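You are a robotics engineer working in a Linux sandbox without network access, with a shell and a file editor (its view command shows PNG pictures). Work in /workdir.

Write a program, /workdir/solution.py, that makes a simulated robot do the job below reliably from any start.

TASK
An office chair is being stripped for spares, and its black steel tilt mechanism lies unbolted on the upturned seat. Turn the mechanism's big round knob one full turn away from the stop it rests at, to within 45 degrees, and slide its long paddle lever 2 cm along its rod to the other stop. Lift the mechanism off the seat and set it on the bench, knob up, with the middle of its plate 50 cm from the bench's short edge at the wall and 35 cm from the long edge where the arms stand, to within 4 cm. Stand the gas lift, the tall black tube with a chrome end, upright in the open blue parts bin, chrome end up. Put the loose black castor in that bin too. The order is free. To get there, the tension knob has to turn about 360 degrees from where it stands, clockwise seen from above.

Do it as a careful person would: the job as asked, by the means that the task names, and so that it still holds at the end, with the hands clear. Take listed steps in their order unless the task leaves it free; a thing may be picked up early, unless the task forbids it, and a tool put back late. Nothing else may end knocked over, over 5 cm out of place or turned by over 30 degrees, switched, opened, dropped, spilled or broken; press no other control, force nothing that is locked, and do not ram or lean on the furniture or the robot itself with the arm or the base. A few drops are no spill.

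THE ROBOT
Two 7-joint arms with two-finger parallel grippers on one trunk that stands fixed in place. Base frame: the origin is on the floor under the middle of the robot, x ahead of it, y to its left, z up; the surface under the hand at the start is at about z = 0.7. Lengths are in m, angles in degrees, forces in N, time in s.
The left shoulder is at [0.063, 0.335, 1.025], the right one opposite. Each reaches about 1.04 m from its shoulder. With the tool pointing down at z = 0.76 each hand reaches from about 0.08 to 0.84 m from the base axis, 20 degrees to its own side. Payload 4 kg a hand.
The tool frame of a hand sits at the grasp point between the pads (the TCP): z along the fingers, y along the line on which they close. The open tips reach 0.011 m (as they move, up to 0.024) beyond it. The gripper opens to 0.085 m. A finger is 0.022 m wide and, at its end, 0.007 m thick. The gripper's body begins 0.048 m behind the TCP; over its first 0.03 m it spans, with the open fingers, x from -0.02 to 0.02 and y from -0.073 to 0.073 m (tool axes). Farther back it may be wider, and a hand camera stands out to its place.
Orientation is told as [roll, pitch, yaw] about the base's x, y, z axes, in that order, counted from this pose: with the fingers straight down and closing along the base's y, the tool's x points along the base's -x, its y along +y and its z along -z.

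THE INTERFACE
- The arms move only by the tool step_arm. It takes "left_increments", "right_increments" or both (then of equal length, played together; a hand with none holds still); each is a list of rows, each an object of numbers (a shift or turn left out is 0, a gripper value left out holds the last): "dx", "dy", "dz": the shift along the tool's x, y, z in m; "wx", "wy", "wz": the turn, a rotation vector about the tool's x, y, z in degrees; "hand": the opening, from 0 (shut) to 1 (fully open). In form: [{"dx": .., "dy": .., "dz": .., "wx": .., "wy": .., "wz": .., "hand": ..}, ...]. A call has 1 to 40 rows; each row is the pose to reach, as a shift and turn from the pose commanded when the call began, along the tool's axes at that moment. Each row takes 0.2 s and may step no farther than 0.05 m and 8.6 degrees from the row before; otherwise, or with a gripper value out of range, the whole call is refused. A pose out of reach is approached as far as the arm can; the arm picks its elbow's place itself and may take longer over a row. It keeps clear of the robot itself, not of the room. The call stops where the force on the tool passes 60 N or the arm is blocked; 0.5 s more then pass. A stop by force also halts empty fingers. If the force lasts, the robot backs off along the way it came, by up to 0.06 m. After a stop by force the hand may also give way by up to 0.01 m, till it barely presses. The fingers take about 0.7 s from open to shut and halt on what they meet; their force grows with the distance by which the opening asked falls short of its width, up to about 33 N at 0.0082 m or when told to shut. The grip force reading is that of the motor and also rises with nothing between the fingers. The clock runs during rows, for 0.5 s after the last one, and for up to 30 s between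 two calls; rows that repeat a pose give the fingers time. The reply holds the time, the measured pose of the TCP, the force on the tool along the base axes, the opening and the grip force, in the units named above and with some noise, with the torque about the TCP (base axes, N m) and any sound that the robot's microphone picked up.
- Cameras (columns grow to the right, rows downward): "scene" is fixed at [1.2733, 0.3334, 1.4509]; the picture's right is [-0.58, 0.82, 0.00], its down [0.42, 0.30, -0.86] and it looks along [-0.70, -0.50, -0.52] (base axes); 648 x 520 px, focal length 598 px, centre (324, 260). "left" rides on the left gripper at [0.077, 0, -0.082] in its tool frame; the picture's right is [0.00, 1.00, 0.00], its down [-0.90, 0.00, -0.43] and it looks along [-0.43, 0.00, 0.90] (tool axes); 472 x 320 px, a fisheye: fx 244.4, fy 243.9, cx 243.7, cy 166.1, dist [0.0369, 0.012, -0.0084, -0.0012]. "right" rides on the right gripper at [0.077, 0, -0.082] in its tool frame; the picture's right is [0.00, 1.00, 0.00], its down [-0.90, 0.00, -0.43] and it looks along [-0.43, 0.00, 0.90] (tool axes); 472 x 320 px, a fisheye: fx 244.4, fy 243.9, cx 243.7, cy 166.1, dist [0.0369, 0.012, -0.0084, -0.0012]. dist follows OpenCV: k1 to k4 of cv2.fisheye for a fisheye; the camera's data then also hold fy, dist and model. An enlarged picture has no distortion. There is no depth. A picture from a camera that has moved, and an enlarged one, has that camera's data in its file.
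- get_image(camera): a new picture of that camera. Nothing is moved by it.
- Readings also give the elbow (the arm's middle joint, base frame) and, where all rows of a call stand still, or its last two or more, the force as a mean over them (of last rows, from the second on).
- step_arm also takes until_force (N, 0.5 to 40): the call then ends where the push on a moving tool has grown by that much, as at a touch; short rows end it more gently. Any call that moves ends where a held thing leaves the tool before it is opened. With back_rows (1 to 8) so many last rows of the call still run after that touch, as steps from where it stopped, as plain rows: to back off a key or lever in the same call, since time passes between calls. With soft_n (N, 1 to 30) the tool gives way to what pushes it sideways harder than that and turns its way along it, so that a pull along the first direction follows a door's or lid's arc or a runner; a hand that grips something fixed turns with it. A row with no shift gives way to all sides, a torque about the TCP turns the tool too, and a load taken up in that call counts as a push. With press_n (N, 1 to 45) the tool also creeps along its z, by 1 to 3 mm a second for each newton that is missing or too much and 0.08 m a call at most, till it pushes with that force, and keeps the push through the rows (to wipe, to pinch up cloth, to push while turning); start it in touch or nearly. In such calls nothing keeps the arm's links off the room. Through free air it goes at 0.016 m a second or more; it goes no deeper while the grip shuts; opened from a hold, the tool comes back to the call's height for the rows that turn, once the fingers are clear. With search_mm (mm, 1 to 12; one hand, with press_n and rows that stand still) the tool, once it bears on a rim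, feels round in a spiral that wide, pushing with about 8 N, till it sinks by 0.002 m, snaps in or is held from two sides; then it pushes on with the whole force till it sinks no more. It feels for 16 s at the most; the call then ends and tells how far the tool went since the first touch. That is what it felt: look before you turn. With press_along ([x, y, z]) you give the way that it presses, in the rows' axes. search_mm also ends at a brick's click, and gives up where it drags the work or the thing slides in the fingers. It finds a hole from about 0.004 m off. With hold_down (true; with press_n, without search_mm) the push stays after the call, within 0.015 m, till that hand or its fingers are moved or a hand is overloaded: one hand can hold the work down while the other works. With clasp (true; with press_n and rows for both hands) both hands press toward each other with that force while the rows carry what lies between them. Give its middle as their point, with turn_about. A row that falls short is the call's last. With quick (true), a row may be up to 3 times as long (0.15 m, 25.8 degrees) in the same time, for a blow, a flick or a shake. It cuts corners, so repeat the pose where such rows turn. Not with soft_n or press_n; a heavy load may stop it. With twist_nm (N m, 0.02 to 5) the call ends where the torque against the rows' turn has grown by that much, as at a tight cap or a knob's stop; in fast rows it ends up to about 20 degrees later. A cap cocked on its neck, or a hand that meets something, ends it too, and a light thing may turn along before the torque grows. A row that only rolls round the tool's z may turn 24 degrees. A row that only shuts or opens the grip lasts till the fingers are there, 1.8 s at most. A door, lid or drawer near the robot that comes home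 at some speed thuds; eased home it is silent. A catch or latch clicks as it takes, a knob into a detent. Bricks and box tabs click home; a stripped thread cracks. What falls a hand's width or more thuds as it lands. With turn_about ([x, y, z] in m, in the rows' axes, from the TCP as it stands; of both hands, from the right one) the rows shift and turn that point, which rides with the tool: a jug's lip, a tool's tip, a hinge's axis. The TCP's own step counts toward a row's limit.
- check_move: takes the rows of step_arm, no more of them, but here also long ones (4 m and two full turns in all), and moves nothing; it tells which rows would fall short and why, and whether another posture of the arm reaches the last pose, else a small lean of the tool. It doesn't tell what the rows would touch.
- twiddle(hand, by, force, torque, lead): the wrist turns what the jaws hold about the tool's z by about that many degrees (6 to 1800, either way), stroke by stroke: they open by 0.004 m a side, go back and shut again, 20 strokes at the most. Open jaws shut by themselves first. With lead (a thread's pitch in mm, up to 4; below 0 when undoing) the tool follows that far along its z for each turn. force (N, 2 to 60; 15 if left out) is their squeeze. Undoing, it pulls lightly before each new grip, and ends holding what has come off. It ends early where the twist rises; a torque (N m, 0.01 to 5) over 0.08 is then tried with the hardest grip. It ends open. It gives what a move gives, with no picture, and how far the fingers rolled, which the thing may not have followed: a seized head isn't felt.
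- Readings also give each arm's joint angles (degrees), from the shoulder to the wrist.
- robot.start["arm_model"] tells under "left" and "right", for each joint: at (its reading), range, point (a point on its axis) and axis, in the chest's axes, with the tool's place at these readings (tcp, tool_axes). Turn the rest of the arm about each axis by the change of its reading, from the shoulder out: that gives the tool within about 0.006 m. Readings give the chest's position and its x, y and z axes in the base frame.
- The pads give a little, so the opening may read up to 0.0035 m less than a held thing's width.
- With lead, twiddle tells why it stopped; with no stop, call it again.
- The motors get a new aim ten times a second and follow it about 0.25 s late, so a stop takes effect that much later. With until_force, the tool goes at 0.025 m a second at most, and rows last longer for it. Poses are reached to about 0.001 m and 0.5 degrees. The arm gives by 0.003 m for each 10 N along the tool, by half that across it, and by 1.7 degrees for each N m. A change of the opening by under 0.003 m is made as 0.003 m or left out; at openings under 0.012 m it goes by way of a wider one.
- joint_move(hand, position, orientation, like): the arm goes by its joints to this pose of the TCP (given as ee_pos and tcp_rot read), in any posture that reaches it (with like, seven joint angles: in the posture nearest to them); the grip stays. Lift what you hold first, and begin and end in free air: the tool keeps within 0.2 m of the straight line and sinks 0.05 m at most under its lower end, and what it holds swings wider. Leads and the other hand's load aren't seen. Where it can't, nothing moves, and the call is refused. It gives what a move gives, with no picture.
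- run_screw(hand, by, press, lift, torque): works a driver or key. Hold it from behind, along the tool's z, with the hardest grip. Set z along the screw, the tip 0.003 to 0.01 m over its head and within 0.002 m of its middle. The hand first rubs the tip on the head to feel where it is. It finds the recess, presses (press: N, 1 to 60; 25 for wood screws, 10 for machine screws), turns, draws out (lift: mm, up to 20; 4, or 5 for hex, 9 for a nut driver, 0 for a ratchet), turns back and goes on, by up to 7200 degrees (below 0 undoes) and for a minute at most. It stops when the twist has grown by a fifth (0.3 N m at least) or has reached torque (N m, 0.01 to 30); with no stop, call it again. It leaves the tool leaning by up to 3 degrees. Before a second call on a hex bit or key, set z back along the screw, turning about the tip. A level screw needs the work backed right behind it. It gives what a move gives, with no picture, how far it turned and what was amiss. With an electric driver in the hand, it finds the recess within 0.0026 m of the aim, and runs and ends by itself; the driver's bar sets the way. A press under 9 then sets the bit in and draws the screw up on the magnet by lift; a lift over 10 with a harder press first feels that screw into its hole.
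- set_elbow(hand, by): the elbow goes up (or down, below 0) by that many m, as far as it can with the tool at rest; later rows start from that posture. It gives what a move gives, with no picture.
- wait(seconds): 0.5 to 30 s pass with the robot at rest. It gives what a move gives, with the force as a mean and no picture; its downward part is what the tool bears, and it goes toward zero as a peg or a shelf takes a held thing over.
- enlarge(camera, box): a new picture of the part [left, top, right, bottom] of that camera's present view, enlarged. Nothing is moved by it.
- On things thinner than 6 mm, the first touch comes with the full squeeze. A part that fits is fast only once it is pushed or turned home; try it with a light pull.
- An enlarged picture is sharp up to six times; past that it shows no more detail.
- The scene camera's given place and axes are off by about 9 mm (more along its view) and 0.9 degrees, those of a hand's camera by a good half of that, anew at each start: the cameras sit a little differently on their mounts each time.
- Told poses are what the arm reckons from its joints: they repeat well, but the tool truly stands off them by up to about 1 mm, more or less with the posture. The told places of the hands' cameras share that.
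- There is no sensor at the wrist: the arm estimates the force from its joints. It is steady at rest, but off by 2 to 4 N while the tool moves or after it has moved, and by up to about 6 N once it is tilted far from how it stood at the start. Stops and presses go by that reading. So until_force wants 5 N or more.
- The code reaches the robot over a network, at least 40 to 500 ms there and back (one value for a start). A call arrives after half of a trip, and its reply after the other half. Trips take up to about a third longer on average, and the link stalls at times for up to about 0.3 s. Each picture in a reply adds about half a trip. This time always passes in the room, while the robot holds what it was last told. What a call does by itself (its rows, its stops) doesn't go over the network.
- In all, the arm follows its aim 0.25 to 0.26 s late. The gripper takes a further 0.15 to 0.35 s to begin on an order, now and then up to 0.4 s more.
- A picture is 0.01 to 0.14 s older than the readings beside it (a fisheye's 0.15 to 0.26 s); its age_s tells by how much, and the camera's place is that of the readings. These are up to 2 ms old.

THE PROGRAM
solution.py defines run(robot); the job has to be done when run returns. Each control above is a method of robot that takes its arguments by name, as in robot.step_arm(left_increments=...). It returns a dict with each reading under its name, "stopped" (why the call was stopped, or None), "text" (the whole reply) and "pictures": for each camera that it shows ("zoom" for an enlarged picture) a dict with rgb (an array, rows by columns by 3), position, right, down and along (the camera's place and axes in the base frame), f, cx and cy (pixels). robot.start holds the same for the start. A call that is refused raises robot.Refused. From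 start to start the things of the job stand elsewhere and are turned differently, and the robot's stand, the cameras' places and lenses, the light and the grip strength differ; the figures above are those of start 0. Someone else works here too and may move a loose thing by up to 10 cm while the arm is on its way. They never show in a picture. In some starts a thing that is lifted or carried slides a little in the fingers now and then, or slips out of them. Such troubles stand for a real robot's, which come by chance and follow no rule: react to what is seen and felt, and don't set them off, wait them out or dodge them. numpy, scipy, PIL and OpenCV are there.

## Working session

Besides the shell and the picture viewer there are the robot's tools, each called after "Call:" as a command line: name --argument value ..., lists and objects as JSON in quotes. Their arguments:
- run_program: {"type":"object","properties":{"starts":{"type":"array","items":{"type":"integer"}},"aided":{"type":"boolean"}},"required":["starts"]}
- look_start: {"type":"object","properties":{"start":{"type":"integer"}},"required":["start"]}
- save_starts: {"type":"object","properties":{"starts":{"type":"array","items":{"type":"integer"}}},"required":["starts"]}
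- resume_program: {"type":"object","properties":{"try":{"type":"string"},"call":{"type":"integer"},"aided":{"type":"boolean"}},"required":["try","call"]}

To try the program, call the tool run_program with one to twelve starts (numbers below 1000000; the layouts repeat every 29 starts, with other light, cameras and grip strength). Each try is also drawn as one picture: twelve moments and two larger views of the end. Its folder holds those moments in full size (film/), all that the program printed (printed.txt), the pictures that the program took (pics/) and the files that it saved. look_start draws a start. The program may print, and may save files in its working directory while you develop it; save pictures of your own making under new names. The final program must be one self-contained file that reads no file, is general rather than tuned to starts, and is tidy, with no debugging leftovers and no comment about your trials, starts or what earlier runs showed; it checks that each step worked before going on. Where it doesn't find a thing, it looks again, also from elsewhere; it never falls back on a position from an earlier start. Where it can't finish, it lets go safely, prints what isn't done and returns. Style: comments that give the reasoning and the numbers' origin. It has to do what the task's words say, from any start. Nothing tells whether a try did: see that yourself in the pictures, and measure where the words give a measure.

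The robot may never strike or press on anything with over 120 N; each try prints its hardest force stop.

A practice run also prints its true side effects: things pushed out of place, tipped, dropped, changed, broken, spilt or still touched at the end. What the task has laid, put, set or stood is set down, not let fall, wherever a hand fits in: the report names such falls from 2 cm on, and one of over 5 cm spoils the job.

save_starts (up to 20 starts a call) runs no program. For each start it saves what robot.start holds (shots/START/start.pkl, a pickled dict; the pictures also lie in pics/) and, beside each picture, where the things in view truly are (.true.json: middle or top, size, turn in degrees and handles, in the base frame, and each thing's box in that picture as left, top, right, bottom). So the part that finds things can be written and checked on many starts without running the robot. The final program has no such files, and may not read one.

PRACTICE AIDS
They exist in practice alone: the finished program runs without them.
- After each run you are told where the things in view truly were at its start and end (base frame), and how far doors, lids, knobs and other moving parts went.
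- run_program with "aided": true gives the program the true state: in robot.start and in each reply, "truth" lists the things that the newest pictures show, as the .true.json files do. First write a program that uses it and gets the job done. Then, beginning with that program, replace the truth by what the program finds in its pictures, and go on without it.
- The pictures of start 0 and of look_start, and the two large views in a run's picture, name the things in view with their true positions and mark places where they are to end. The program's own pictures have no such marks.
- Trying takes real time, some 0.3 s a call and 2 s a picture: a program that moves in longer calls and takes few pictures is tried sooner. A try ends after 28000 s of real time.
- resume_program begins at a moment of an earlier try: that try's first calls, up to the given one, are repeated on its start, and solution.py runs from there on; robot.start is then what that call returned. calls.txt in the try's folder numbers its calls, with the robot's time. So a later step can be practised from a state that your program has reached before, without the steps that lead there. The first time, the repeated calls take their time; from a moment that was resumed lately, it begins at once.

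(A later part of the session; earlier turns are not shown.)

```bash
cd /workdir; ls; cat parts/p1_geom.py
```

```text
dev
mont.py
parts
pics
pr.sh
runs
shots
showp.py
solution.py
start0
tab.py
"""Strip an office chair for spares with two arms.

Order of work: castor into the bin, tilt mechanism onto the bench, lever, knob, gas lift into
the bin.  The gas lift goes last because, once it stands in the bin, it is in the way of the
hand that brings the castor and of the arm that swings the mechanism across.

Lengths are in m, angles in degrees, forces in N; places are in the robot's base frame.
"""
from collections import namedtuple

import cv2
import numpy as np
from scipy import ndimage, optimize
from scipy.spatial.transform import Rotation


class Trouble(Exception):
    """A step did not work; the caller looks again and has another go."""


# ------------------------------------------------------------------------------- geometry

UP = np.array([0.0, 0.0, 1.0])
TOOL_AT_ZERO = np.diag([-1.0, 1.0, -1.0])      # the tool's axes at roll = pitch = yaw = 0


def plane_turn(angle, i, j):
    """Rotation matrices (any leading shape) that turn axis i toward axis j."""
    a = np.radians(np.asarray(angle, float))
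    R = np.zeros(a.shape + (3, 3)) + np.eye(3)
    R[..., i, i] = R[..., j, j] = np.cos(a)
    R[..., j, i] = np.sin(a)
    R[..., i, j] = -np.sin(a)
    return R


def rot_z(angle):
    return plane_turn(angle, 0, 1)


def rot_y(angle):
    return plane_turn(angle, 2, 0)


def wrap(angle, period=360.0):
    return (angle + period / 2) % period - period / 2


def bearing(v):
    v = np.asarray(v)
    return np.degrees(np.arctan2(v[..., 1], v[..., 0]))


def toward(angle):
    return rot_z(angle)[..., 0]


def unit(v):
    return v / np.linalg.norm(v, axis=-1, keepdims=True)


def apart(a, b):
    """Distance between two places, seen from above."""
    return np.hypot(a[0] - b[0], a[1] - b[1])


def at_height(p, z):
    return np.array([p[0], p[1], z])


def aim(heading, tilt=0.0):
    """Tool axes with the fingers leaning `tilt` from straight down toward `heading`.

    The jaws close level and across the heading; the camera is on the heading's side, which is
    on top when the tool leans.
    """
    return rot_z(heading) @ rot_y(-tilt) @ rot_z(180) @ TOOL_AT_ZERO


class Pose(namedtuple("Pose", "p R")):
    """A place with axes."""

    def __call__(self, local):
        return np.asarray(local, float) @ self.R.T + self.p

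    def local(self, points):
        return (np.asarray(points, float) - self.p) @ self.R

    def shifted(self, by):
        return Pose(self.p + by, self.R)

    def nudged(self, step):
        """Shifted by step[:3] and turned by the rotation vector step[3:] (base axes, rad)."""
        return Pose(self.p + step[:3], Rotation.from_rotvec(step[3:]).as_matrix() @ self.R)

    @property
    def yaw(self):
        return bearing(self.R[:, 0])

    @property
    def tilt(self):
        return np.degrees(np.arccos(np.clip(self.R[2, 2], -1, 1)))


def level(p, yaw=0.0):
    return Pose(np.asarray(p, float), rot_z(yaw))


class Block(namedtuple("Block", "pose half top")):
    """An obstacle: an upright box of half-sizes `half` that reaches up to the height `top`."""

    def distance(self, points):
        aside = np.abs(self.pose.local(points)[..., :2]) - self.half
        out = np.concatenate([aside, points[..., 2:] - self.top], axis=-1)
        return np.linalg.norm(np.maximum(out, 0), axis=-1) + np.minimum(out.max(-1), 0)
```

```bash
cd /workdir; cat parts/p3_arm.py; cat dev/cam.py; cat dev/lib1.py; cat tab.py mont.py showp.py pr.sh
```

```text
# ------------------------------------------------------------------------------- the arms

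UPPER_ARM, FOREARM, HAND = 0.4208, 0.3143, 0.3095     # joint 2 - joint 4 - joint 6 - TCP (arm_model)
JOINT_SIGNS = {"left": np.array([-1, 1, 1, 1, 1, 1, 1]), "right": np.array([1, 1, -1, 1, -1, 1, -1])}
FULL_OPENING = 0.085

# The arm's own masses (kg) and where they sit: shares of the upper arm, of the forearm and of
# the hand.  They are the data sheet's for this make of arm and gripper.
LINK_MASSES = np.array([[1.164, 0.24, 0, 0], [1.164, 0.78, 0, 0], [0.93, 1, 0.24, 0],
                        [0.678, 1, 0.87, 0], [0.678, 1, 1, 0.15], [0.5, 1, 1, 0.44],
                        [1.1, 1, 1, 0.69]])
# Joint 2 is rated 39 N m, of which these masses and a load may take 36 before it stalls.  The
# 4 kg payload therefore holds near the body only: at arm's length 1.4 kg is all it bears.
SHOULDER_STALL = 36.2

# Balls (x, y, z, radius in tool axes) that cover wrist, gripper, fingers and cameras.
HAND_BALLS = np.array([[0, 0, -0.31, 0.055], [0, 0, -0.25, 0.05], [0, 0, -0.19, 0.045],
                       [0, 0, -0.14, 0.045], [0, 0, -0.095, 0.04], [0.045, 0, -0.15, 0.035],
                       [0.077, 0, -0.085, 0.022], [0, 0.055, -0.07, 0.022], [0, -0.055, -0.07, 0.022],
                       [0, 0.052, -0.03, 0.018], [0, -0.052, -0.03, 0.018],
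                       [0, 0.046, 0.0, 0.014], [0, -0.046, 0.0, 0.014]])
LINK_RADIUS = 0.052
LEAST_ROOM = 0.012          # arm poses and found places are each good to some 5 mm

Load = namedtuple("Load", "weight centre balls")       # what a hand carries, in tool axes
NO_LOAD = Load(0.0, np.zeros(3), np.zeros((0, 4)))


class Link:
    """The connection to the robot; it keeps the newest readings."""

    def __init__(self, robot):
        self.robot = robot
        self.readings = dict(robot.start)

    def call(self, control, **arguments):
        try:
            reply = getattr(self.robot, control)(**arguments)
        except self.robot.Refused as refusal:
            raise Trouble(f"{control} was refused: {refusal}") from refusal
        self.readings.update(reply)
        return reply


class Arm:
    """One arm: its readings, its moves and a model to plan its postures with.

    `obstacles` is a function that gives the Blocks to keep clear of.
    """

    def __init__(self, link, side, obstacles):
        self.link, self.side, self.obstacles = link, side, obstacles
        model = link.readings["arm_model"][side]
        first, second = np.array(model["point"][:2]) + link.readings["chest position"]
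        self.shoulder = at_height(first, second[2])
        self.limits = np.array(model["range"]) + [6, -6]      # spare for the model's error
        self.signs = JOINT_SIGNS[side]
        self.other = None
        self.target = self.pose         # rows count from the commanded pose, not the measured
        self.load = NO_LOAD

    def reading(self, name):
        return np.array(self.link.readings[f"{self.side}_{name}"], float)

    @property
    def pose(self):
        turn = Rotation.from_euler("xyz", self.reading("tcp_rot"), degrees=True)
        return Pose(self.reading("ee_pos"), turn.as_matrix() @ TOOL_AT_ZERO)

    @property
    def joints(self):
        return self.reading("joint angles")

    @property
    def opening(self):
        return float(self.reading("grip_width"))

    # -- the model: a ball joint at shoulder and wrist (true to about 0.012 m at the elbow)

    def chain(self, q):
        """Upper arm, forearm and hand as vectors (n, 3, 3), and the tool's axes, for joints q."""
        a = (np.atleast_2d(q) * self.signs).T
        upper = rot_z(a[0]) @ rot_y(a[1])
        fore = upper @ rot_z(a[2]) @ rot_y(a[3])
        tool = fore @ rot_z(a[4]) @ rot_y(a[5]) @ rot_z(a[6] + 180)
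        return np.stack([UPPER_ARM * upper[..., 2], FOREARM * fore[..., 2], HAND * tool[..., 2]], 1), tool

    def postures(self, pose):
        """All joint angles that give this pose, with the elbow swung round in steps of 7.5."""
        span = pose.p - HAND * pose.R[:, 2] - self.shoulder
        length = np.linalg.norm(span)
        if not 0.25 < length < UPPER_ARM + FOREARM - 0.008:
            return np.zeros((0, 7))
        axis = span / length
        along = (UPPER_ARM ** 2 - FOREARM ** 2 + length ** 2) / (2 * length)
        above = unit(UP - axis[2] * axis)
        swing = np.radians(np.arange(-120, 121, 7.5))[:, None]
        elbow = along * axis + np.sqrt(UPPER_ARM ** 2 - along ** 2) * (
            np.cos(swing) * above + np.sin(swing) * np.cross(above, axis))
        frame, angles = np.eye(3), []
        for direction in (unit(elbow), unit(span - elbow), pose.R[:, 2] + 0 * elbow):
            seen = (direction[:, None] @ frame)[:, 0]
            angles += [bearing(seen), np.degrees(np.arccos(np.clip(seen[:, 2], -1, 1)))]
            frame = frame @ rot_z(angles[-2]) @ rot_y(angles[-1])
        q = np.stack(angles + [bearing(-pose.R[:, 0] @ frame)], 1)
        # Shoulder and wrist can each bend the other way, with their neighbours turned half round.
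        q = np.vstack([q, q * [1, -1, 1, 1, 1, 1, 1] + [180, 0, 180, 0, 0, 0, 0]])
        q = np.vstack([q, q * [1, 1, 1, 1, 1, -1, 1] + [0, 0, 0, 0, 180, 0, 180]])
        q = wrap(q * self.signs)
        return q[((q > self.limits[:, 0]) & (q < self.limits[:, 1])).all(1)]

    def balls(self, q, load):
        """Centres (n, k, 3) and radii (k) of the balls that cover the arm and its load."""
        links, tool = self.chain(q)
        shares = [[s, 0, 0] for s in np.linspace(0.15, 1, 8)] + [[1, s, 0] for s in np.linspace(0.15, 0.85, 5)]
        hand = np.vstack([HAND_BALLS, load.balls])
        tips = links.sum(1)[:, None] + hand[:, :3] @ tool.transpose(0, 2, 1)
        centres = self.shoulder + np.concatenate([np.array(shares) @ links, tips], 1)
        return centres, np.r_[np.full(len(shares), LINK_RADIUS), hand[:, 3]]

    def room(self, q, load):
        """The least gap between arm or load and the obstacles or the other arm."""
        centres, radii = self.balls(q, load)
        gap = np.min([block.distance(centres) for block in self.obstacles()], 0)
        others, other_radii = self.other.balls(self.other.joints, self.other.load)
        between = np.linalg.norm(centres[:, :, None] - others[0], axis=-1) - other_radii
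        # The robot refuses moves that bring its arms close, hence 0.03 m more between them.
        return (np.minimum(gap, between.min(-1) - 0.03) - radii).min(1)

    def shoulder_torque(self, q, load):
        """Gravity's torque on joint 2.  It falls when the elbow swings sideways, since only the
        reach in the upper arm's own direction counts; joint 3 takes the rest."""
        links, tool = self.chain(q)
        moment = 9.81 * (LINK_MASSES[:, 0] @ LINK_MASSES[:, 1:]) @ links
        moment = moment + load.weight * (links.sum(1) + tool @ load.centre)
        return np.abs((moment * toward(np.atleast_2d(q)[:, 0] * self.signs[0])).sum(1))

    def strain(self, q, load):
        """How bad each posture is: near obstacles, heavy on joint 2 or low at the elbow."""
        room, torque = self.room(q, load), self.shoulder_torque(q, load)
        elbow = self.chain(q)[0][:, 0, 2]
        cost = (np.maximum(0.06 - room, 0) / 0.02) ** 2 + np.maximum(torque - 32, 0) ** 2 - 3 * elbow
        return np.where((room > LEAST_ROOM) & (torque < SHOULDER_STALL + 1), cost, np.inf)

    def route(self, poses, loads):
        """The best chain of postures through closely spaced poses, or None."""
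        stages, total = [], None
        for pose, load in zip(poses, loads):
            q = self.postures(pose)
            cost = self.strain(q, load) if len(q) else np.zeros(0)
            q, cost, origin = q[np.isfinite(cost)], cost[np.isfinite(cost)], None
            if len(q) and stages:
                jump = np.abs(q[:, None] - stages[-1][0])
                ways = total + np.where(jump.max(-1) < 45, ((jump / 25) ** 2).sum(-1), np.inf)
                origin, cost = ways.argmin(1), cost + ways.min(1)
            if not np.isfinite(cost).any():
                return None
            stages.append((q, origin))
            total = cost
        index, found = total.argmin(), []
        for q, origin in reversed(stages):
            found.append(q[index])
            index = None if origin is None else origin[index]
        return found[::-1]

    def clear_between(self, first, last):
        """For pairs of postures: whether the arm is free while all joints run evenly between."""
        first, last = np.broadcast_arrays(np.atleast_2d(first), np.atleast_2d(last))
        share = np.linspace(0, 1, 17)[:, None, None]
        q = (first + share * (last - first)).reshape(-1, 7)
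        room = self.room(q, self.load).reshape(17, -1)
        tool = self.chain(q)[0].sum(1).reshape(17, -1, 3)
        # Past 0.2 m of stray or 0.05 m of sag joint_move would pick some other way, unchecked.
        stray = np.linalg.norm(tool - tool[0] - share * (tool[-1] - tool[0]), axis=-1).max(0)
        sag = np.minimum(tool[0, :, 2], tool[-1, :, 2]) - tool[..., 2].min(0)
        wanted = np.minimum(0.03, np.minimum(room[0], room[-1]) - 0.003)
        return (room.min(0) > wanted) & (stray < 0.15) & (sag < 0.035)

    # -- moves

    def finish(self, reply, target):
        """Note what is commanded now; True if the move ran to its end."""
        reached = not reply["stopped"] and np.linalg.norm(self.pose.p - target.p) < 0.025
        self.target = target if reached else self.pose
        return reached

    def swing(self, pose, q):
        """Go by the joints to a pose, in the posture q."""
        angles = Rotation.from_matrix(pose.R @ TOOL_AT_ZERO).as_euler("xyz", degrees=True)
        reply = self.link.call("joint_move", hand=self.side, position=pose.p.tolist(),
                               orientation=angles.tolist(), like=np.asarray(q).tolist())
        if not self.finish(reply, pose):
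            raise Trouble(f"the {self.side} arm stopped short: {reply['stopped']}")

    def easiest(self, pose, count):
        """The few postures for a pose that are least strained and nearest to the present one."""
        q = self.postures(pose)
        if not len(q):
            return q
        cost = self.strain(q, self.load) + (((q - self.joints) / 90) ** 2).sum(1)
        return q[[i for i in np.argsort(cost)[:count] if np.isfinite(cost[i])]]

    def can_reach(self, pose):
        return len(self.easiest(pose, 1)) > 0

    def travel(self, pose, posture=None):
        """Go through free air to a pose: directly, or else by way of a higher one."""
        goals = self.easiest(pose, 8) if posture is None else np.atleast_2d(posture)
        if not len(goals):
            raise Trouble(f"the {self.side} arm has no free posture for {pose.p.round(2)}")
        direct = self.clear_between(self.joints, goals)
        if direct.any():
            return self.swing(pose, goals[direct.argmax()])
        here = self.target
        for height in (max(here.p[2], pose.p[2]) + 0.05, 1.15, 1.25):
            for share, R in ((0, here.R), (1, pose.R), (0.5, here.R), (0.5, pose.R)):
                via = Pose(at_height(here.p + share * (pose.p - here.p), height), R)
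                middles = self.easiest(via, 20)
                if len(middles):
                    middles = middles[self.clear_between(self.joints, middles)]
                for goal in goals[:3] if len(middles) else []:
                    onward = self.clear_between(middles, goal)
                    if onward.any():
                        self.swing(via, middles[onward.argmax()])
                        return self.swing(pose, goal)
        raise Trouble(f"the {self.side} arm finds no free way to {pose.p.round(2)}")

    def line(self, pose, step=0.03, turn=6.0, **options):
        """Go straight to a pose, by so much a row; False if the move was stopped."""
        while True:
            start = self.target
            whole = np.r_[start.local(pose.p), Rotation.from_matrix(start.R.T @ pose.R).as_rotvec(degrees=True)]
            count = max(1, int(np.ceil(max(np.linalg.norm(whole[:3]) / step, np.linalg.norm(whole[3:]) / turn))))
            rows = np.outer(np.arange(1, min(count, 40) + 1) / count, whole)      # 40 rows a call
            reply = self.link.call("step_arm", **options, **{
                f"{self.side}_increments": [dict(zip(("dx", "dy", "dz", "wx", "wy", "wz"), row))
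                                            for row in rows.tolist()]})
            end = Pose(start(rows[-1, :3]), start.R @ Rotation.from_rotvec(rows[-1, 3:], degrees=True).as_matrix())
            if not self.finish(reply, end):
                return False
            if count <= 40:
                return True

    def go(self, pose, **options):
        """Like line, for a move that nothing should stop."""
        if not self.line(pose, **options):
            raise Trouble(f"the {self.side} arm stopped short: {self.link.readings['stopped']}")

    def grip(self, opening):
        rows = [{"hand": min(1.0, opening / FULL_OPENING)}]
        self.finish(self.link.call("step_arm", **{f"{self.side}_increments": rows}), self.target)

    def force(self):
        """The force on the tool, as a mean at rest."""
        self.link.call("wait", seconds=0.6)
        return self.reading("contact_force")
import numpy as np, cv2, pickle
def project(pic,P):
    P=np.asarray(P,float); d=P-np.asarray(pic['position'])
    x,y,z=d@np.asarray(pic['right']),d@np.asarray(pic['down']),d@np.asarray(pic['along'])
    if pic.get('model')=='fisheye':
        r=np.hypot(x,y)+1e-12; t=np.arctan2(r,z); k=pic['dist']; t2=t*t
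        s=t*(1+t2*(k[0]+t2*(k[1]+t2*(k[2]+t2*k[3]))))/r
    else: s=1/np.maximum(z,1e-6)
    return np.stack([pic['cx']+pic['f']*x*s,pic['cy']+pic.get('fy',pic['f'])*y*s],-1)
def rays(pic,uv):
    uv=np.asarray(uv,float); x=(uv[...,0]-pic['cx'])/pic['f']; y=(uv[...,1]-pic['cy'])/pic.get('fy',pic['f'])
    if pic.get('model')=='fisheye':
        r=np.hypot(x,y)+1e-12; t=r.copy(); k=pic['dist']
        for _ in range(8):
            t2=t*t; t=r/(1+t2*(k[0]+t2*(k[1]+t2*(k[2]+t2*k[3]))))
        x,y,z=x/r*np.sin(t),y/r*np.sin(t),np.cos(t)
    else: z=np.ones_like(x)
    d=x[...,None]*np.asarray(pic['right'])+y[...,None]*np.asarray(pic['down'])+z[...,None]*np.asarray(pic['along'])
    return d/np.linalg.norm(d,axis=-1,keepdims=True)
def onplane(pic,uv,z):
    d=rays(pic,uv); c=np.asarray(pic['position']); return c+d*((z-c[2])/d[...,2])[...,None]
def tri(obs):
    A=np.zeros((3,3)); b=np.zeros(3)
    for pic,uv in obs:
        d=rays(pic,uv); M=np.eye(3)-np.outer(d,d); A+=M; b+=M@pic['position']
    return np.linalg.solve(A,b)
def L(p): return pickle.load(open(p,'rb'))
import numpy as np, cv2, pickle, time
from scipy.spatial.transform import Rotation as Rot
np.set_printoptions(precision=3,suppress=True,linewidth=220)
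R0=np.diag([-1.,1.,-1.]); UP=np.array([0,0,1.])
def rot_of(rpy): return Rot.from_euler('xyz',rpy,degrees=True).as_matrix()@R0
def rpy_of(R): return Rot.from_matrix(R@R0.T).as_euler('xyz',degrees=True)
def Rz(a):
    c,s=np.cos(np.radians(a)),np.sin(np.radians(a)); return np.array([[c,-s,0],[s,c,0],[0,0,1.]])
def Ry(a):
    c,s=np.cos(np.radians(a)),np.sin(np.radians(a)); return np.array([[c,0,s],[0,1.,0],[-s,0,c]])
def aim(head,tilt=0,spin=0): return Rz(head)@Ry(-tilt)@Rz(180)@R0@Rz(spin)
def wrap(a): return (np.asarray(a)+180)%360-180
L1,L2,L3=0.4208,0.3143,0.3095
SH={'left':np.array([.06,.33,1.025]),'right':np.array([.06,-.33,1.025])}
SG={'left':np.array([-1,1,1,1,1,1,1]),'right':np.array([1,1,-1,1,-1,1,-1])}
def post(h,p,R,sw,flip=False):
    S=SH[h]; W=p-R[:,2]*L3; d=W-S; D=np.linalg.norm(d)
    if D>L1+L2-0.002: return None
    n=d/D; a=(L1**2-L2**2+D*D)/(2*D); r=np.sqrt(L1**2-a*a)
    up=UP-n[2]*n; up/=np.linalg.norm(up); left=np.cross(up,n)
    E=S+a*n+r*(np.cos(np.radians(sw))*up+np.sin(np.radians(sw))*left)
    e=(E-S)/L1; a1=np.degrees(np.arctan2(e[1],e[0])); a2=np.degrees(np.arccos(e[2])); A=Rz(a1)@Ry(a2)
    f=A.T@(W-E)/L2; a3=np.degrees(np.arctan2(f[1],f[0])); a4=np.degrees(np.arccos(f[2])); A=A@Rz(a3)@Ry(a4)
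    M=A.T@R@Rz(180); a5=np.degrees(np.arctan2(M[1,2],M[0,2])); a6=np.degrees(np.arccos(M[2,2])); a7=np.degrees(np.arctan2(M[2,1],-M[2,0]))
    if flip: a5,a6,a7=a5+180,-a6,a7+180
    return wrap(np.array([a1,a2,a3,a4,a5,a6,a7])*SG[h]),E,W
def j2(h,E,W,R,com,load):
    S=SH[h]; u=(E-S)*[1,1,0]; u/=np.linalg.norm(u); f=lambda a,b,k:a+(b-a)*k
    M=[(1.1636,f(S,E,.237)),(1.1636,f(S,E,.78)),(.93,f(E,W,.24)),(.678,f(E,W,.865)),(.678,W+R[:,2]*.045),(.5,W+R[:,2]*.136),(1.1,W+R[:,2]*.212),(load/9.81,com)]
    return sum(9.81*m*(c-S)@u for m,c in M)
class Bot:
    def __init__(s,robot):
        s.r=robot; s.last=robot.start; s.cmd={h:s.pose(h) for h in SH}
    def pose(s,h): return np.array(s.last[h+'_ee_pos']),rot_of(s.last[h+'_tcp_rot'])
    def say(s,h,tag=''):
        L=s.last
        print(tag,L['t'],h[0],L[h+'_ee_pos'],L[h+'_tcp_rot'],'F',L[h+'_contact_force'],'T',L[h+'_wrist_torque'],'w',L[h+'_grip_width'],L[h+'_grasp_force'],'q',[round(x) for x in L[h+'_joint angles']],L['stopped'] or '')
    def move(s,h,p,R=None,step=0.04,turn=7,hand=None,**kw):
        p0,Rr=s.cmd[h]; p=np.array(p,float)
        if R is None: R=Rr
        d=Rr.T@(p-p0); w=Rot.from_matrix(Rr.T@R).as_rotvec(degrees=True)
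        n=max(1,int(np.ceil(max(np.linalg.norm(d)/step,np.linalg.norm(w)/turn))))
        rows=[]
        for k in range(1,min(n,40)+1):
            r=dict(zip(['dx','dy','dz','wx','wy','wz'],map(float,np.r_[d,w]*k/n)))
            if hand is not None: r['hand']=hand
            rows.append(r)
        s.last=s.r.step_arm(**{h+'_increments':rows},**kw); s.say(h,'move')
        f=min(n,40)/n
        s.cmd[h]=s.pose(h) if s.last['stopped'] else (p0+(p-p0)*f,Rr@Rot.from_rotvec(w*f,degrees=True).as_matrix())
        if n>40 and not s.last['stopped']: return s.move(h,p,R,step,turn,hand,**kw)
        return s.last
    def grip(s,h,v):
        s.last=s.r.step_arm(**{h+'_increments':[{'hand':v}]}); s.say(h,'grip'); return s.last
    def wait(s,h,t=1):
        s.last=s.r.wait(seconds=t); s.say(h,'wait')
    def jm(s,h,p,R,like=None):
        kw={} if like is None else {'like':[float(x) for x in like]}
        s.last=s.r.joint_move(hand=h,position=[float(x) for x in p],orientation=[float(x) for x in rpy_of(R)],**kw); s.say(h,'jm')
        s.cmd[h]=s.pose(h) if s.last['stopped'] else (np.array(p,float),R)
        return s.last
    def js(s,h,p,R,sw,flip=False):
        p=np.array(p,float); q=post(h,p,R,sw,flip)[0]; print('   want',q.round()); return s.jm(h,p,R,q)
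    def keep(s,name,pic): pickle.dump(pic,open(f'{name}.pkl','wb'))
    def img(s,cam,name):
        o=s.r.get_image(camera=cam); s.keep(name,o['pictures'][cam]); s.last=o if 'left_ee_pos' in o else dict(s.last,truth=o.get('truth')); return o
    def zoom(s,cam,box,name):
        o=s.r.enlarge(camera=cam,box=box); s.keep(name,o['pictures']['zoom']); return o
    def truth(s): return {t['name']:t for t in s.last['truth']}
    def tr(s,tag,names=('tilt mechanism','tension knob','tilt lock lever')):
        T=s.truth(); print('     ',tag,[(n[-5:],T[n]['centre'],)+tuple(T[n][k] for k in ('yaw','tilt','now') if k in T[n]) for n in names if n in T])
import json,pickle,glob,numpy as np
def truth(s):
    T={}
    for f in glob.glob(f'shots/{s}/pics/*.true.json'):
        for t in json.load(open(f))['things']: T[t['name']]=t
    return T
if __name__=='__main__':
  names=set()
  for s in range(40):
    T=truth(s); d=pickle.load(open(f'shots/{s}/start.pkl','rb')); names|=set(T)
    g=lambda n,k: T.get(n,{}).get(k)
    print(s,'bench',g('assembly bench','top'),g('assembly bench','yaw'),'mech',g('tilt mechanism','centre'),g('tilt mechanism','yaw'),'gas',g('spare gas lift','centre')[:2],'bin',g('blue parts bin','centre')[:2],g('blue parts bin','yaw'),'cas',g('spare castor','centre'),g('spare castor','yaw'),g('spare castor','tilt'),'cam',d['pictures']['scene']['position'])
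  print(names)
import sys,pickle,numpy as np,cv2
def mont(ims,cols,path,scale=1):
    h=max(i.shape[0] for i in ims); w=max(i.shape[1] for i in ims)
    rows=(len(ims)+cols-1)//cols
    M=np.zeros((rows*h,cols*w,3),np.uint8)
    for k,i in enumerate(ims):
        if i.ndim==2: i=np.dstack([i]*3)
        M[k//cols*h:k//cols*h+i.shape[0],k%cols*w:k%cols*w+i.shape[1]]=i
    if scale!=1: M=cv2.resize(M,None,fx=scale,fy=scale,interpolation=cv2.INTER_AREA if scale<1 else cv2.INTER_CUBIC)
    cv2.imwrite(path,M[...,::-1])
def lab(i,t):
    i=np.ascontiguousarray(i).copy(); cv2.putText(i,str(t),(5,22),0,0.7,(255,255,0),2); return i
def st(s): return pickle.load(open(f'/workdir/shots/{s}/start.pkl','rb'))
if __name__=='__main__':
    cam=sys.argv[1]; ss=[int(a) for a in sys.argv[3:]]
    mont([lab(st(s)['pictures'][cam]['rgb'],s) for s in ss],int(sys.argv[2]),'/tmp/m.png')
import sys,pickle
from mont import *
d=sys.argv[1]; cols=int(sys.argv[2]); g=float(sys.argv[3])
ims=[]
for n in sys.argv[4:]:
    i=pickle.load(open(f'{d}/{n}.pkl','rb'))['rgb']
    i=(255*(i/255.)**g).astype(np.uint8)
    ims.append(lab(i,n))
mont(ims,cols,'/tmp/m.png')
#!/bin/bash
cut -c1-${W:-215} $(ls -d /workdir/runs/* | tail -${1:-1} | head -1)/printed.txt
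```

View /workdir/start0/pics/000_scene.png

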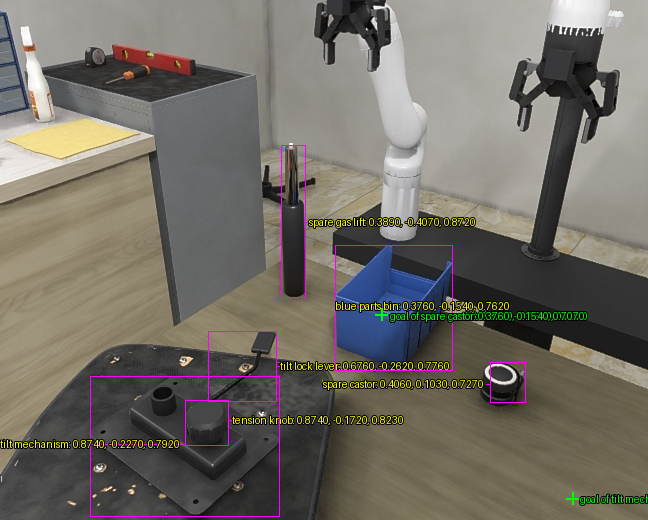

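```bash
cd /workdir; python3 mont.py scene 3 1 2 3 4 5 6; cp /tmp/m.png /tmp/m1.png; python3 tab.py | cut -c1-260; cat shots/0/pics/*scene*.true.json | python3 -c "
import json,sys
d=json.load(sys.stdin)
for t in d['things']: print(t)"; ls runs/*
```

```text
0 bench [0.638, 0.15, 0.7] -90.0 mech [0.874, -0.227, 0.792] -90.0 gas [0.389, -0.407] bin [0.376, -0.154] -84.0 cas [0.406, 0.103, 0.727] -90.0 90 cam [1.2733 0.3334 1.4509]
1 bench [0.638, 0.2, 0.7] -90.0 mech [0.874, -0.177, 0.792] -90.0 gas [0.532, -0.324] bin [0.449, -0.128] 20.0 cas [0.406, 0.153, 0.727] -90.0 90 cam [ 0.5175 -0.7392  1.5406]
2 bench [0.688, 0.2, 0.7] -90.0 mech [0.924, -0.177, 0.792] -90.0 gas [0.574, -0.327] bin [0.438, -0.141] -118.0 cas [0.456, 0.153, 0.727] -90.0 90 cam [1.3781 0.2783 1.4437]
3 bench [0.638, 0.15, 0.7] -90.0 mech [0.874, -0.227, 0.792] -90.0 gas [0.523, -0.448] bin [0.429, -0.129] -113.0 cas [0.406, 0.103, 0.727] -90.0 90 cam [1.2446 0.3709 1.4046]
4 bench [0.688, 0.15, 0.7] -90.0 mech [0.924, -0.227, 0.792] -90.0 gas [0.505, -0.453] bin [0.4, -0.265] -98.0 cas [0.456, 0.103, 0.727] -90.0 90 cam [ 1.4108 -0.0373  1.4229]
5 bench [0.638, 0.2, 0.7] -90.0 mech [0.874, -0.177, 0.792] -90.0 gas [0.515, -0.281] bin [0.443, -0.122] -96.0 cas [0.406, 0.153, 0.727] -90.0 90 cam [1.2908 0.3154 1.5313]
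6 bench [0.588, 0.15, 0.7] -90.0 mech [0.824, -0.227, 0.792] -90.0 gas [0.324, -0.343] bin [0.38, -0.084] 180.0 cas [0.356, 0.103, 0.727] -90.0 90 cam [ 0.7959 -0.5096  1.7542]
7 bench [0.638, 0.2, 0.7] -90.0 mech [0.874, -0.177, 0.792] -90.0 gas [0.332, -0.394] bin [0.448, -0.108] -158.0 cas [0.406, 0.153, 0.727] -90.0 90 cam [1.5528 0.1403 1.8011]
8 bench [0.638, 0.2, 0.7] -90.0 mech [0.874, -0.177, 0.792] -90.0 gas [0.438, -0.299] bin [0.372, -0.085] -57.0 cas [0.406, 0.153, 0.727] -90.0 90 cam [ 0.8751 -0.5143  1.7223]
9 bench [0.588, 0.15, 0.7] -90.0 mech [0.824, -0.227, 0.792] -90.0 gas [0.456, -0.312] bin [0.285, -0.274] 2.0 cas [0.356, 0.103, 0.727] -90.0 90 cam [1.2918 0.1005 1.4584]
10 bench [0.638, 0.2, 0.7] -90.0 mech [0.874, -0.177, 0.792] -90.0 gas [0.485, -0.368] bin [0.441, -0.152] 154.0 cas [0.406, 0.153, 0.727] -90.0 90 cam [ 1.1879 -0.2664  1.6089]
11 bench [0.638, 0.2, 0.7] -90.0 mech [0.874, -0.177, 0.792] -90.0 gas [0.308, -0.366] bin [0.425, -0.221] -81.0 cas [0.406, 0.153, 0.727] -90.0 90 cam [ 1.2863 -0.3575  1.4925]
12 bench [0.588, 0.15, 0.7] -90.0 mech [0.824, -0.227, 0.792] -90.0 gas [0.344, -0.406] bin [0.386, -0.18] -96.0 cas [0.356, 0.103, 0.727] -90.0 90 cam [1.4172 0.4004 1.7754]
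13 bench [0.638, 0.25, 0.7] -90.0 mech [0.874, -0.127, 0.792] -90.0 gas [0.432, -0.377] bin [0.349, 0.012] -61.0 cas [0.406, 0.203, 0.727] -90.0 90 cam [1.1915 0.4261 1.5131]
14 bench [0.638, 0.2, 0.7] -90.0 mech [0.874, -0.177, 0.792] -90.0 gas [0.512, -0.286] bin [0.414, -0.088] -179.0 cas [0.406, 0.153, 0.727] -90.0 90 cam [1.4776 0.2423 1.8551]
15 bench [0.588, 0.2, 0.7] -90.0 mech [0.824, -0.177, 0.792] -90.0 gas [0.293, -0.218] bin [0.38, -0.018] -71.0 cas [0.356, 0.153, 0.727] -90.0 90 cam [ 1.6389 -0.0405  1.6096]
16 bench [0.638, 0.15, 0.7] -90.0 mech [0.874, -0.227, 0.792] -90.0 gas [0.401, -0.375] bin [0.353, -0.117] -146.0 cas [0.406, 0.103, 0.727] -90.0 90 cam [1.334  0.048  1.4781]
17 bench [0.638, 0.2, 0.7] -90.0 mech [0.874, -0.177, 0.792] -90.0 gas [0.533, -0.421] bin [0.432, -0.034] -161.0 cas [0.406, 0.153, 0.727] -90.0 90 cam [ 1.3356 -0.0421  1.4434]
18 bench [0.588, 0.25, 0.7] -90.0 mech [0.824, -0.127, 0.792] -90.0 gas [0.237, -0.181] bin [0.279, 0.009] -18.0 cas [0.356, 0.203, 0.727] -90.0 90 cam [1.1803 0.386  1.5842]
19 bench [0.688, 0.15, 0.7] -90.0 mech [0.924, -0.227, 0.792] -90.0 gas [0.517, -0.402] bin [0.462, -0.224] -2.0 cas [0.456, 0.103, 0.727] -90.0 90 cam [ 1.0793 -0.6405  1.5518]
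20 bench [0.638, 0.2, 0.7] -90.0 mech [0.874, -0.177, 0.792] -90.0 gas [0.393, -0.251] bin [0.344, -0.067] 102.0 cas [0.406, 0.153, 0.727] -90.0 90 cam [1.5604 0.345  1.7707]
21 bench [0.588, 0.2, 0.7] -90.0 mech [0.824, -0.177, 0.792] -90.0 gas [0.389, -0.236] bin [0.315, -0.08] 79.0 cas [0.356, 0.153, 0.727] -90.0 90 cam [1.3383 0.0727 1.4707]
22 bench [0.588, 0.2, 0.7] -90.0 mech [0.824, -0.177, 0.792] -90.0 gas [0.468, -0.249] bin [0.373, -0.024] 113.0 cas [0.356, 0.153, 0.727] -90.0 90 cam [ 1.0484 -0.3867  1.6551]
23 bench [0.688, 0.15, 0.7] -90.0 mech [0.924, -0.227, 0.792] -90.0 gas [0.567, -0.374] bin [0.421, -0.238] 82.0 cas [0.456, 0.103, 0.727] -90.0 90 cam [1.2127 0.012  1.6768]
24 bench [0.638, 0.2, 0.7] -90.0 mech [0.874, -0.177, 0.792] -90.0 gas [0.378, -0.407] bin [0.426, -0.006] 70.0 cas [0.406, 0.153, 0.727] -90.0 90 cam [1.2253 0.2308 1.5945]
25 bench [0.588, 0.2, 0.7] -90.0 mech [0.824, -0.177, 0.792] -90.0 gas [0.283, -0.406] bin [0.308, -0.266] -89.0 cas [0.356, 0.153, 0.727] -90.0 90 cam [1.0546 0.3965 1.6038]
26 bench [0.588, 0.25, 0.7] -90.0 mech [0.824, -0.127, 0.792] -90.0 gas [0.417, -0.345] bin [0.298, -0.026] -12.0 cas [0.356, 0.203, 0.727] -90.0 90 cam [1.5049 0.3725 1.6854]
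27 bench [0.638, 0.25, 0.7] -90.0 mech [0.874, -0.127, 0.792] -90.0 gas [0.461, -0.333] bin [0.41, -0.128] -1.0 cas [0.406, 0.203, 0.727] -90.0 90 cam [1.3747 0.1391 1.3825]
28 bench [0.588, 0.25, 0.7] -90.0 mech [0.824, -0.127, 0.792] -90.0 gas [0.422, -0.3] bin [0.328, -0.059] 69.0 cas [0.356, 0.203, 0.727] -90.0 90 cam [ 1.0706 -0.278   1.6354]
29 bench [0.638, 0.15, 0.7] -90.0 mech [0.874, -0.227, 0.792] -90.0 gas [0.389, -0.407] bin [0.376, -0.154] -84.0 cas [0.406, 0.103, 0.727] -90.0 90 cam [0.9356 0.3344 1.7078]
30 bench [0.638, 0.2, 0.7] -90.0 mech [0.874, -0.177, 0.792] -90.0 gas [0.532, -0.324] bin [0.449, -0.128] 20.0 cas [0.406, 0.153, 0.727] -90.0 90 cam [1.4635 0.5335 1.7094]
31 bench [0.688, 0.2, 0.7] -90.0 mech [0.924, -0.177, 0.792] -90.0 gas [0.574, -0.327] bin [0.438, -0.141] -118.0 cas [0.456, 0.153, 0.727] -90.0 90 cam [1.3441 0.2413 1.4875]
32 bench [0.638, 0.15, 0.7] -90.0 mech [0.874, -0.227, 0.792] -90.0 gas [0.523, -0.448] bin [0.429, -0.129] -113.0 cas [0.406, 0.103, 0.727] -90.0 90 cam [1.14   0.3695 1.5007]
33 bench [0.688, 0.15, 0.7] -90.0 mech [0.924, -0.227, 0.792] -90.0 gas [0.505, -0.453] bin [0.4, -0.265] -98.0 cas [0.456, 0.103, 0.727] -90.0 90 cam [ 1.389  -0.1597  1.4492]
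34 bench [0.638, 0.2, 0.7] -90.0 mech [0.874, -0.177, 0.792] -90.0 gas [0.515, -0.281] bin [0.443, -0.122] -96.0 cas [0.406, 0.153, 0.727] -90.0 90 cam [1.3923 0.0321 1.432 ]
35 bench [0.588, 0.15, 0.7] -90.0 mech [0.824, -0.227, 0.792] -90.0 gas [0.324, -0.343] bin [0.38, -0.084] 180.0 cas [0.356, 0.103, 0.727] -90.0 90 cam [1.3048 0.1449 1.4733]
36 bench [0.638, 0.2, 0.7] -90.0 mech [0.874, -0.177, 0.792] -90.0 gas [0.332, -0.394] bin [0.448, -0.108] -157.0 cas [0.406, 0.153, 0.727] -90.0 90 cam [ 1.2224 -0.3353  1.58  ]
37 bench [0.638, 0.2, 0.7] -90.0 mech [0.874, -0.177, 0.792] -90.0 gas [0.438, -0.299] bin [0.372, -0.085] -57.0 cas [0.406, 0.153, 0.727] -90.0 90 cam [1.2406 0.4063 1.5293]
38 bench [0.588, 0.15, 0.7] -90.0 mech [0.824, -0.227, 0.792] -90.0 gas [0.456, -0.312] bin [0.285, -0.274] 2.0 cas [0.356, 0.103, 0.727] -90.0 90 cam [1.2436 0.2184 1.498 ]
39 bench [0.638, 0.2, 0.7] -90.0 mech [0.874, -0.177, 0.792] -90.0 gas [0.485, -0.368] bin [0.441, -0.152] 154.0 cas [0.406, 0.153, 0.727] -90.0 90 cam [ 1.1019 -0.1888  1.722 ]
{'blue parts bin', 'spare gas lift', 'tilt mechanism', 'valve button of the spare gas lift', 'assembly bench', 'armrest screw', 'spare castor', 'tilt lock lever', 'tension knob', 'spare castor wheel'}
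{'name': 'tension knob', 'centre': [0.874, -0.172, 0.823], 'handles': [[0.874, -0.172, 0.822]], 'moves': 'turns', 'axis': [0.02, -0.01, -1.0], 'pivot': [0.874, -0.172, 0.798], 'now': 0.0, 'shut_open': [0.0, 720.0], 'box': [185, 400, 228, 445]}
{'name': 'tilt lock lever', 'centre': [0.676, -0.262, 0.776], 'handles': [[0.642, -0.272, 0.775]], 'moves': 'slides', 'axis': [-1.0, 0.01, -0.02], 'now': 0.0, 'shut_open': [0.0, 0.02], 'box': [208, 331, 276, 401]}
{'name': 'tilt mechanism', 'centre': [0.874, -0.227, 0.792], 'size': [0.24, 0.174, 0.066], 'yaw': -90.0, 'tilt': 1, 'foot_top_z': [0.756, 0.828], 'box': [90, 376, 279, 516]}
{'name': 'assembly bench', 'top': [0.638, 0.15, 0.7], 'size': [1.26, 0.735], 'yaw': -90.0}
{'name': 'spare gas lift', 'centre': [0.389, -0.407, 0.872], 'size': [0.05, 0.05, 0.345], 'yaw': 117.0, 'tilt': 0, 'foot_top_z': [0.7, 1.045], 'box': [281, 145, 305, 297]}
{'name': 'blue parts bin', 'centre': [0.376, -0.154, 0.762], 'size': [0.15, 0.235, 0.125], 'yaw': -84.0, 'tilt': 0, 'foot_top_z': [0.7, 0.825], 'handles': [[0.262, -0.166, 0.765]], 'box': [335, 245, 452, 370]}
{'name': 'spare castor', 'centre': [0.406, 0.103, 0.727], 'size': [0.063, 0.042, 0.057], 'yaw': -90.0, 'tilt': 90, 'foot_top_z': [0.706, 0.748], 'box': [490, 362, 525, 402]}
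{'name': 'valve button of the spare gas lift', 'centre': [0.389, -0.407, 1.049], 'moves': 'slides', 'axis': [0.0, 0.0, -1.0], 'now': -0.0, 'shut_open': [0.0, 0.003]}
runs/002_start1:
pics

runs/004_start0:
calls.txt
film
film.png
l0.pkl
l1.pkl
l2.pkl
m0.pkl
m1.pkl
m2.pkl
m3.pkl
pics
printed.txt
s1.pkl
s2.pkl
s3.pkl
solution.py

runs/005_start0:
a0.pkl
a1.pkl
a2.pkl
a3.pkl
a4.pkl
calls.txt
film
film.png
pics
printed.txt
s1.pkl
s2.pkl
s3.pkl
s4.pkl
solution.py

runs/006_start15:
a3.pkl
a4.pkl
calls.txt
film
film.png
pics
printed.txt
s4.pkl
solution.py

runs/007_start2:
a3.pkl
a4.pkl
calls.txt
film
film.png
pics
printed.txt
s3.pkl
s4.pkl
solution.py

runs/008_start2:
a3.pkl
a4.pkl
calls.txt
film
film.png
pics
printed.txt
s3.pkl
s4.pkl
solution.py
```

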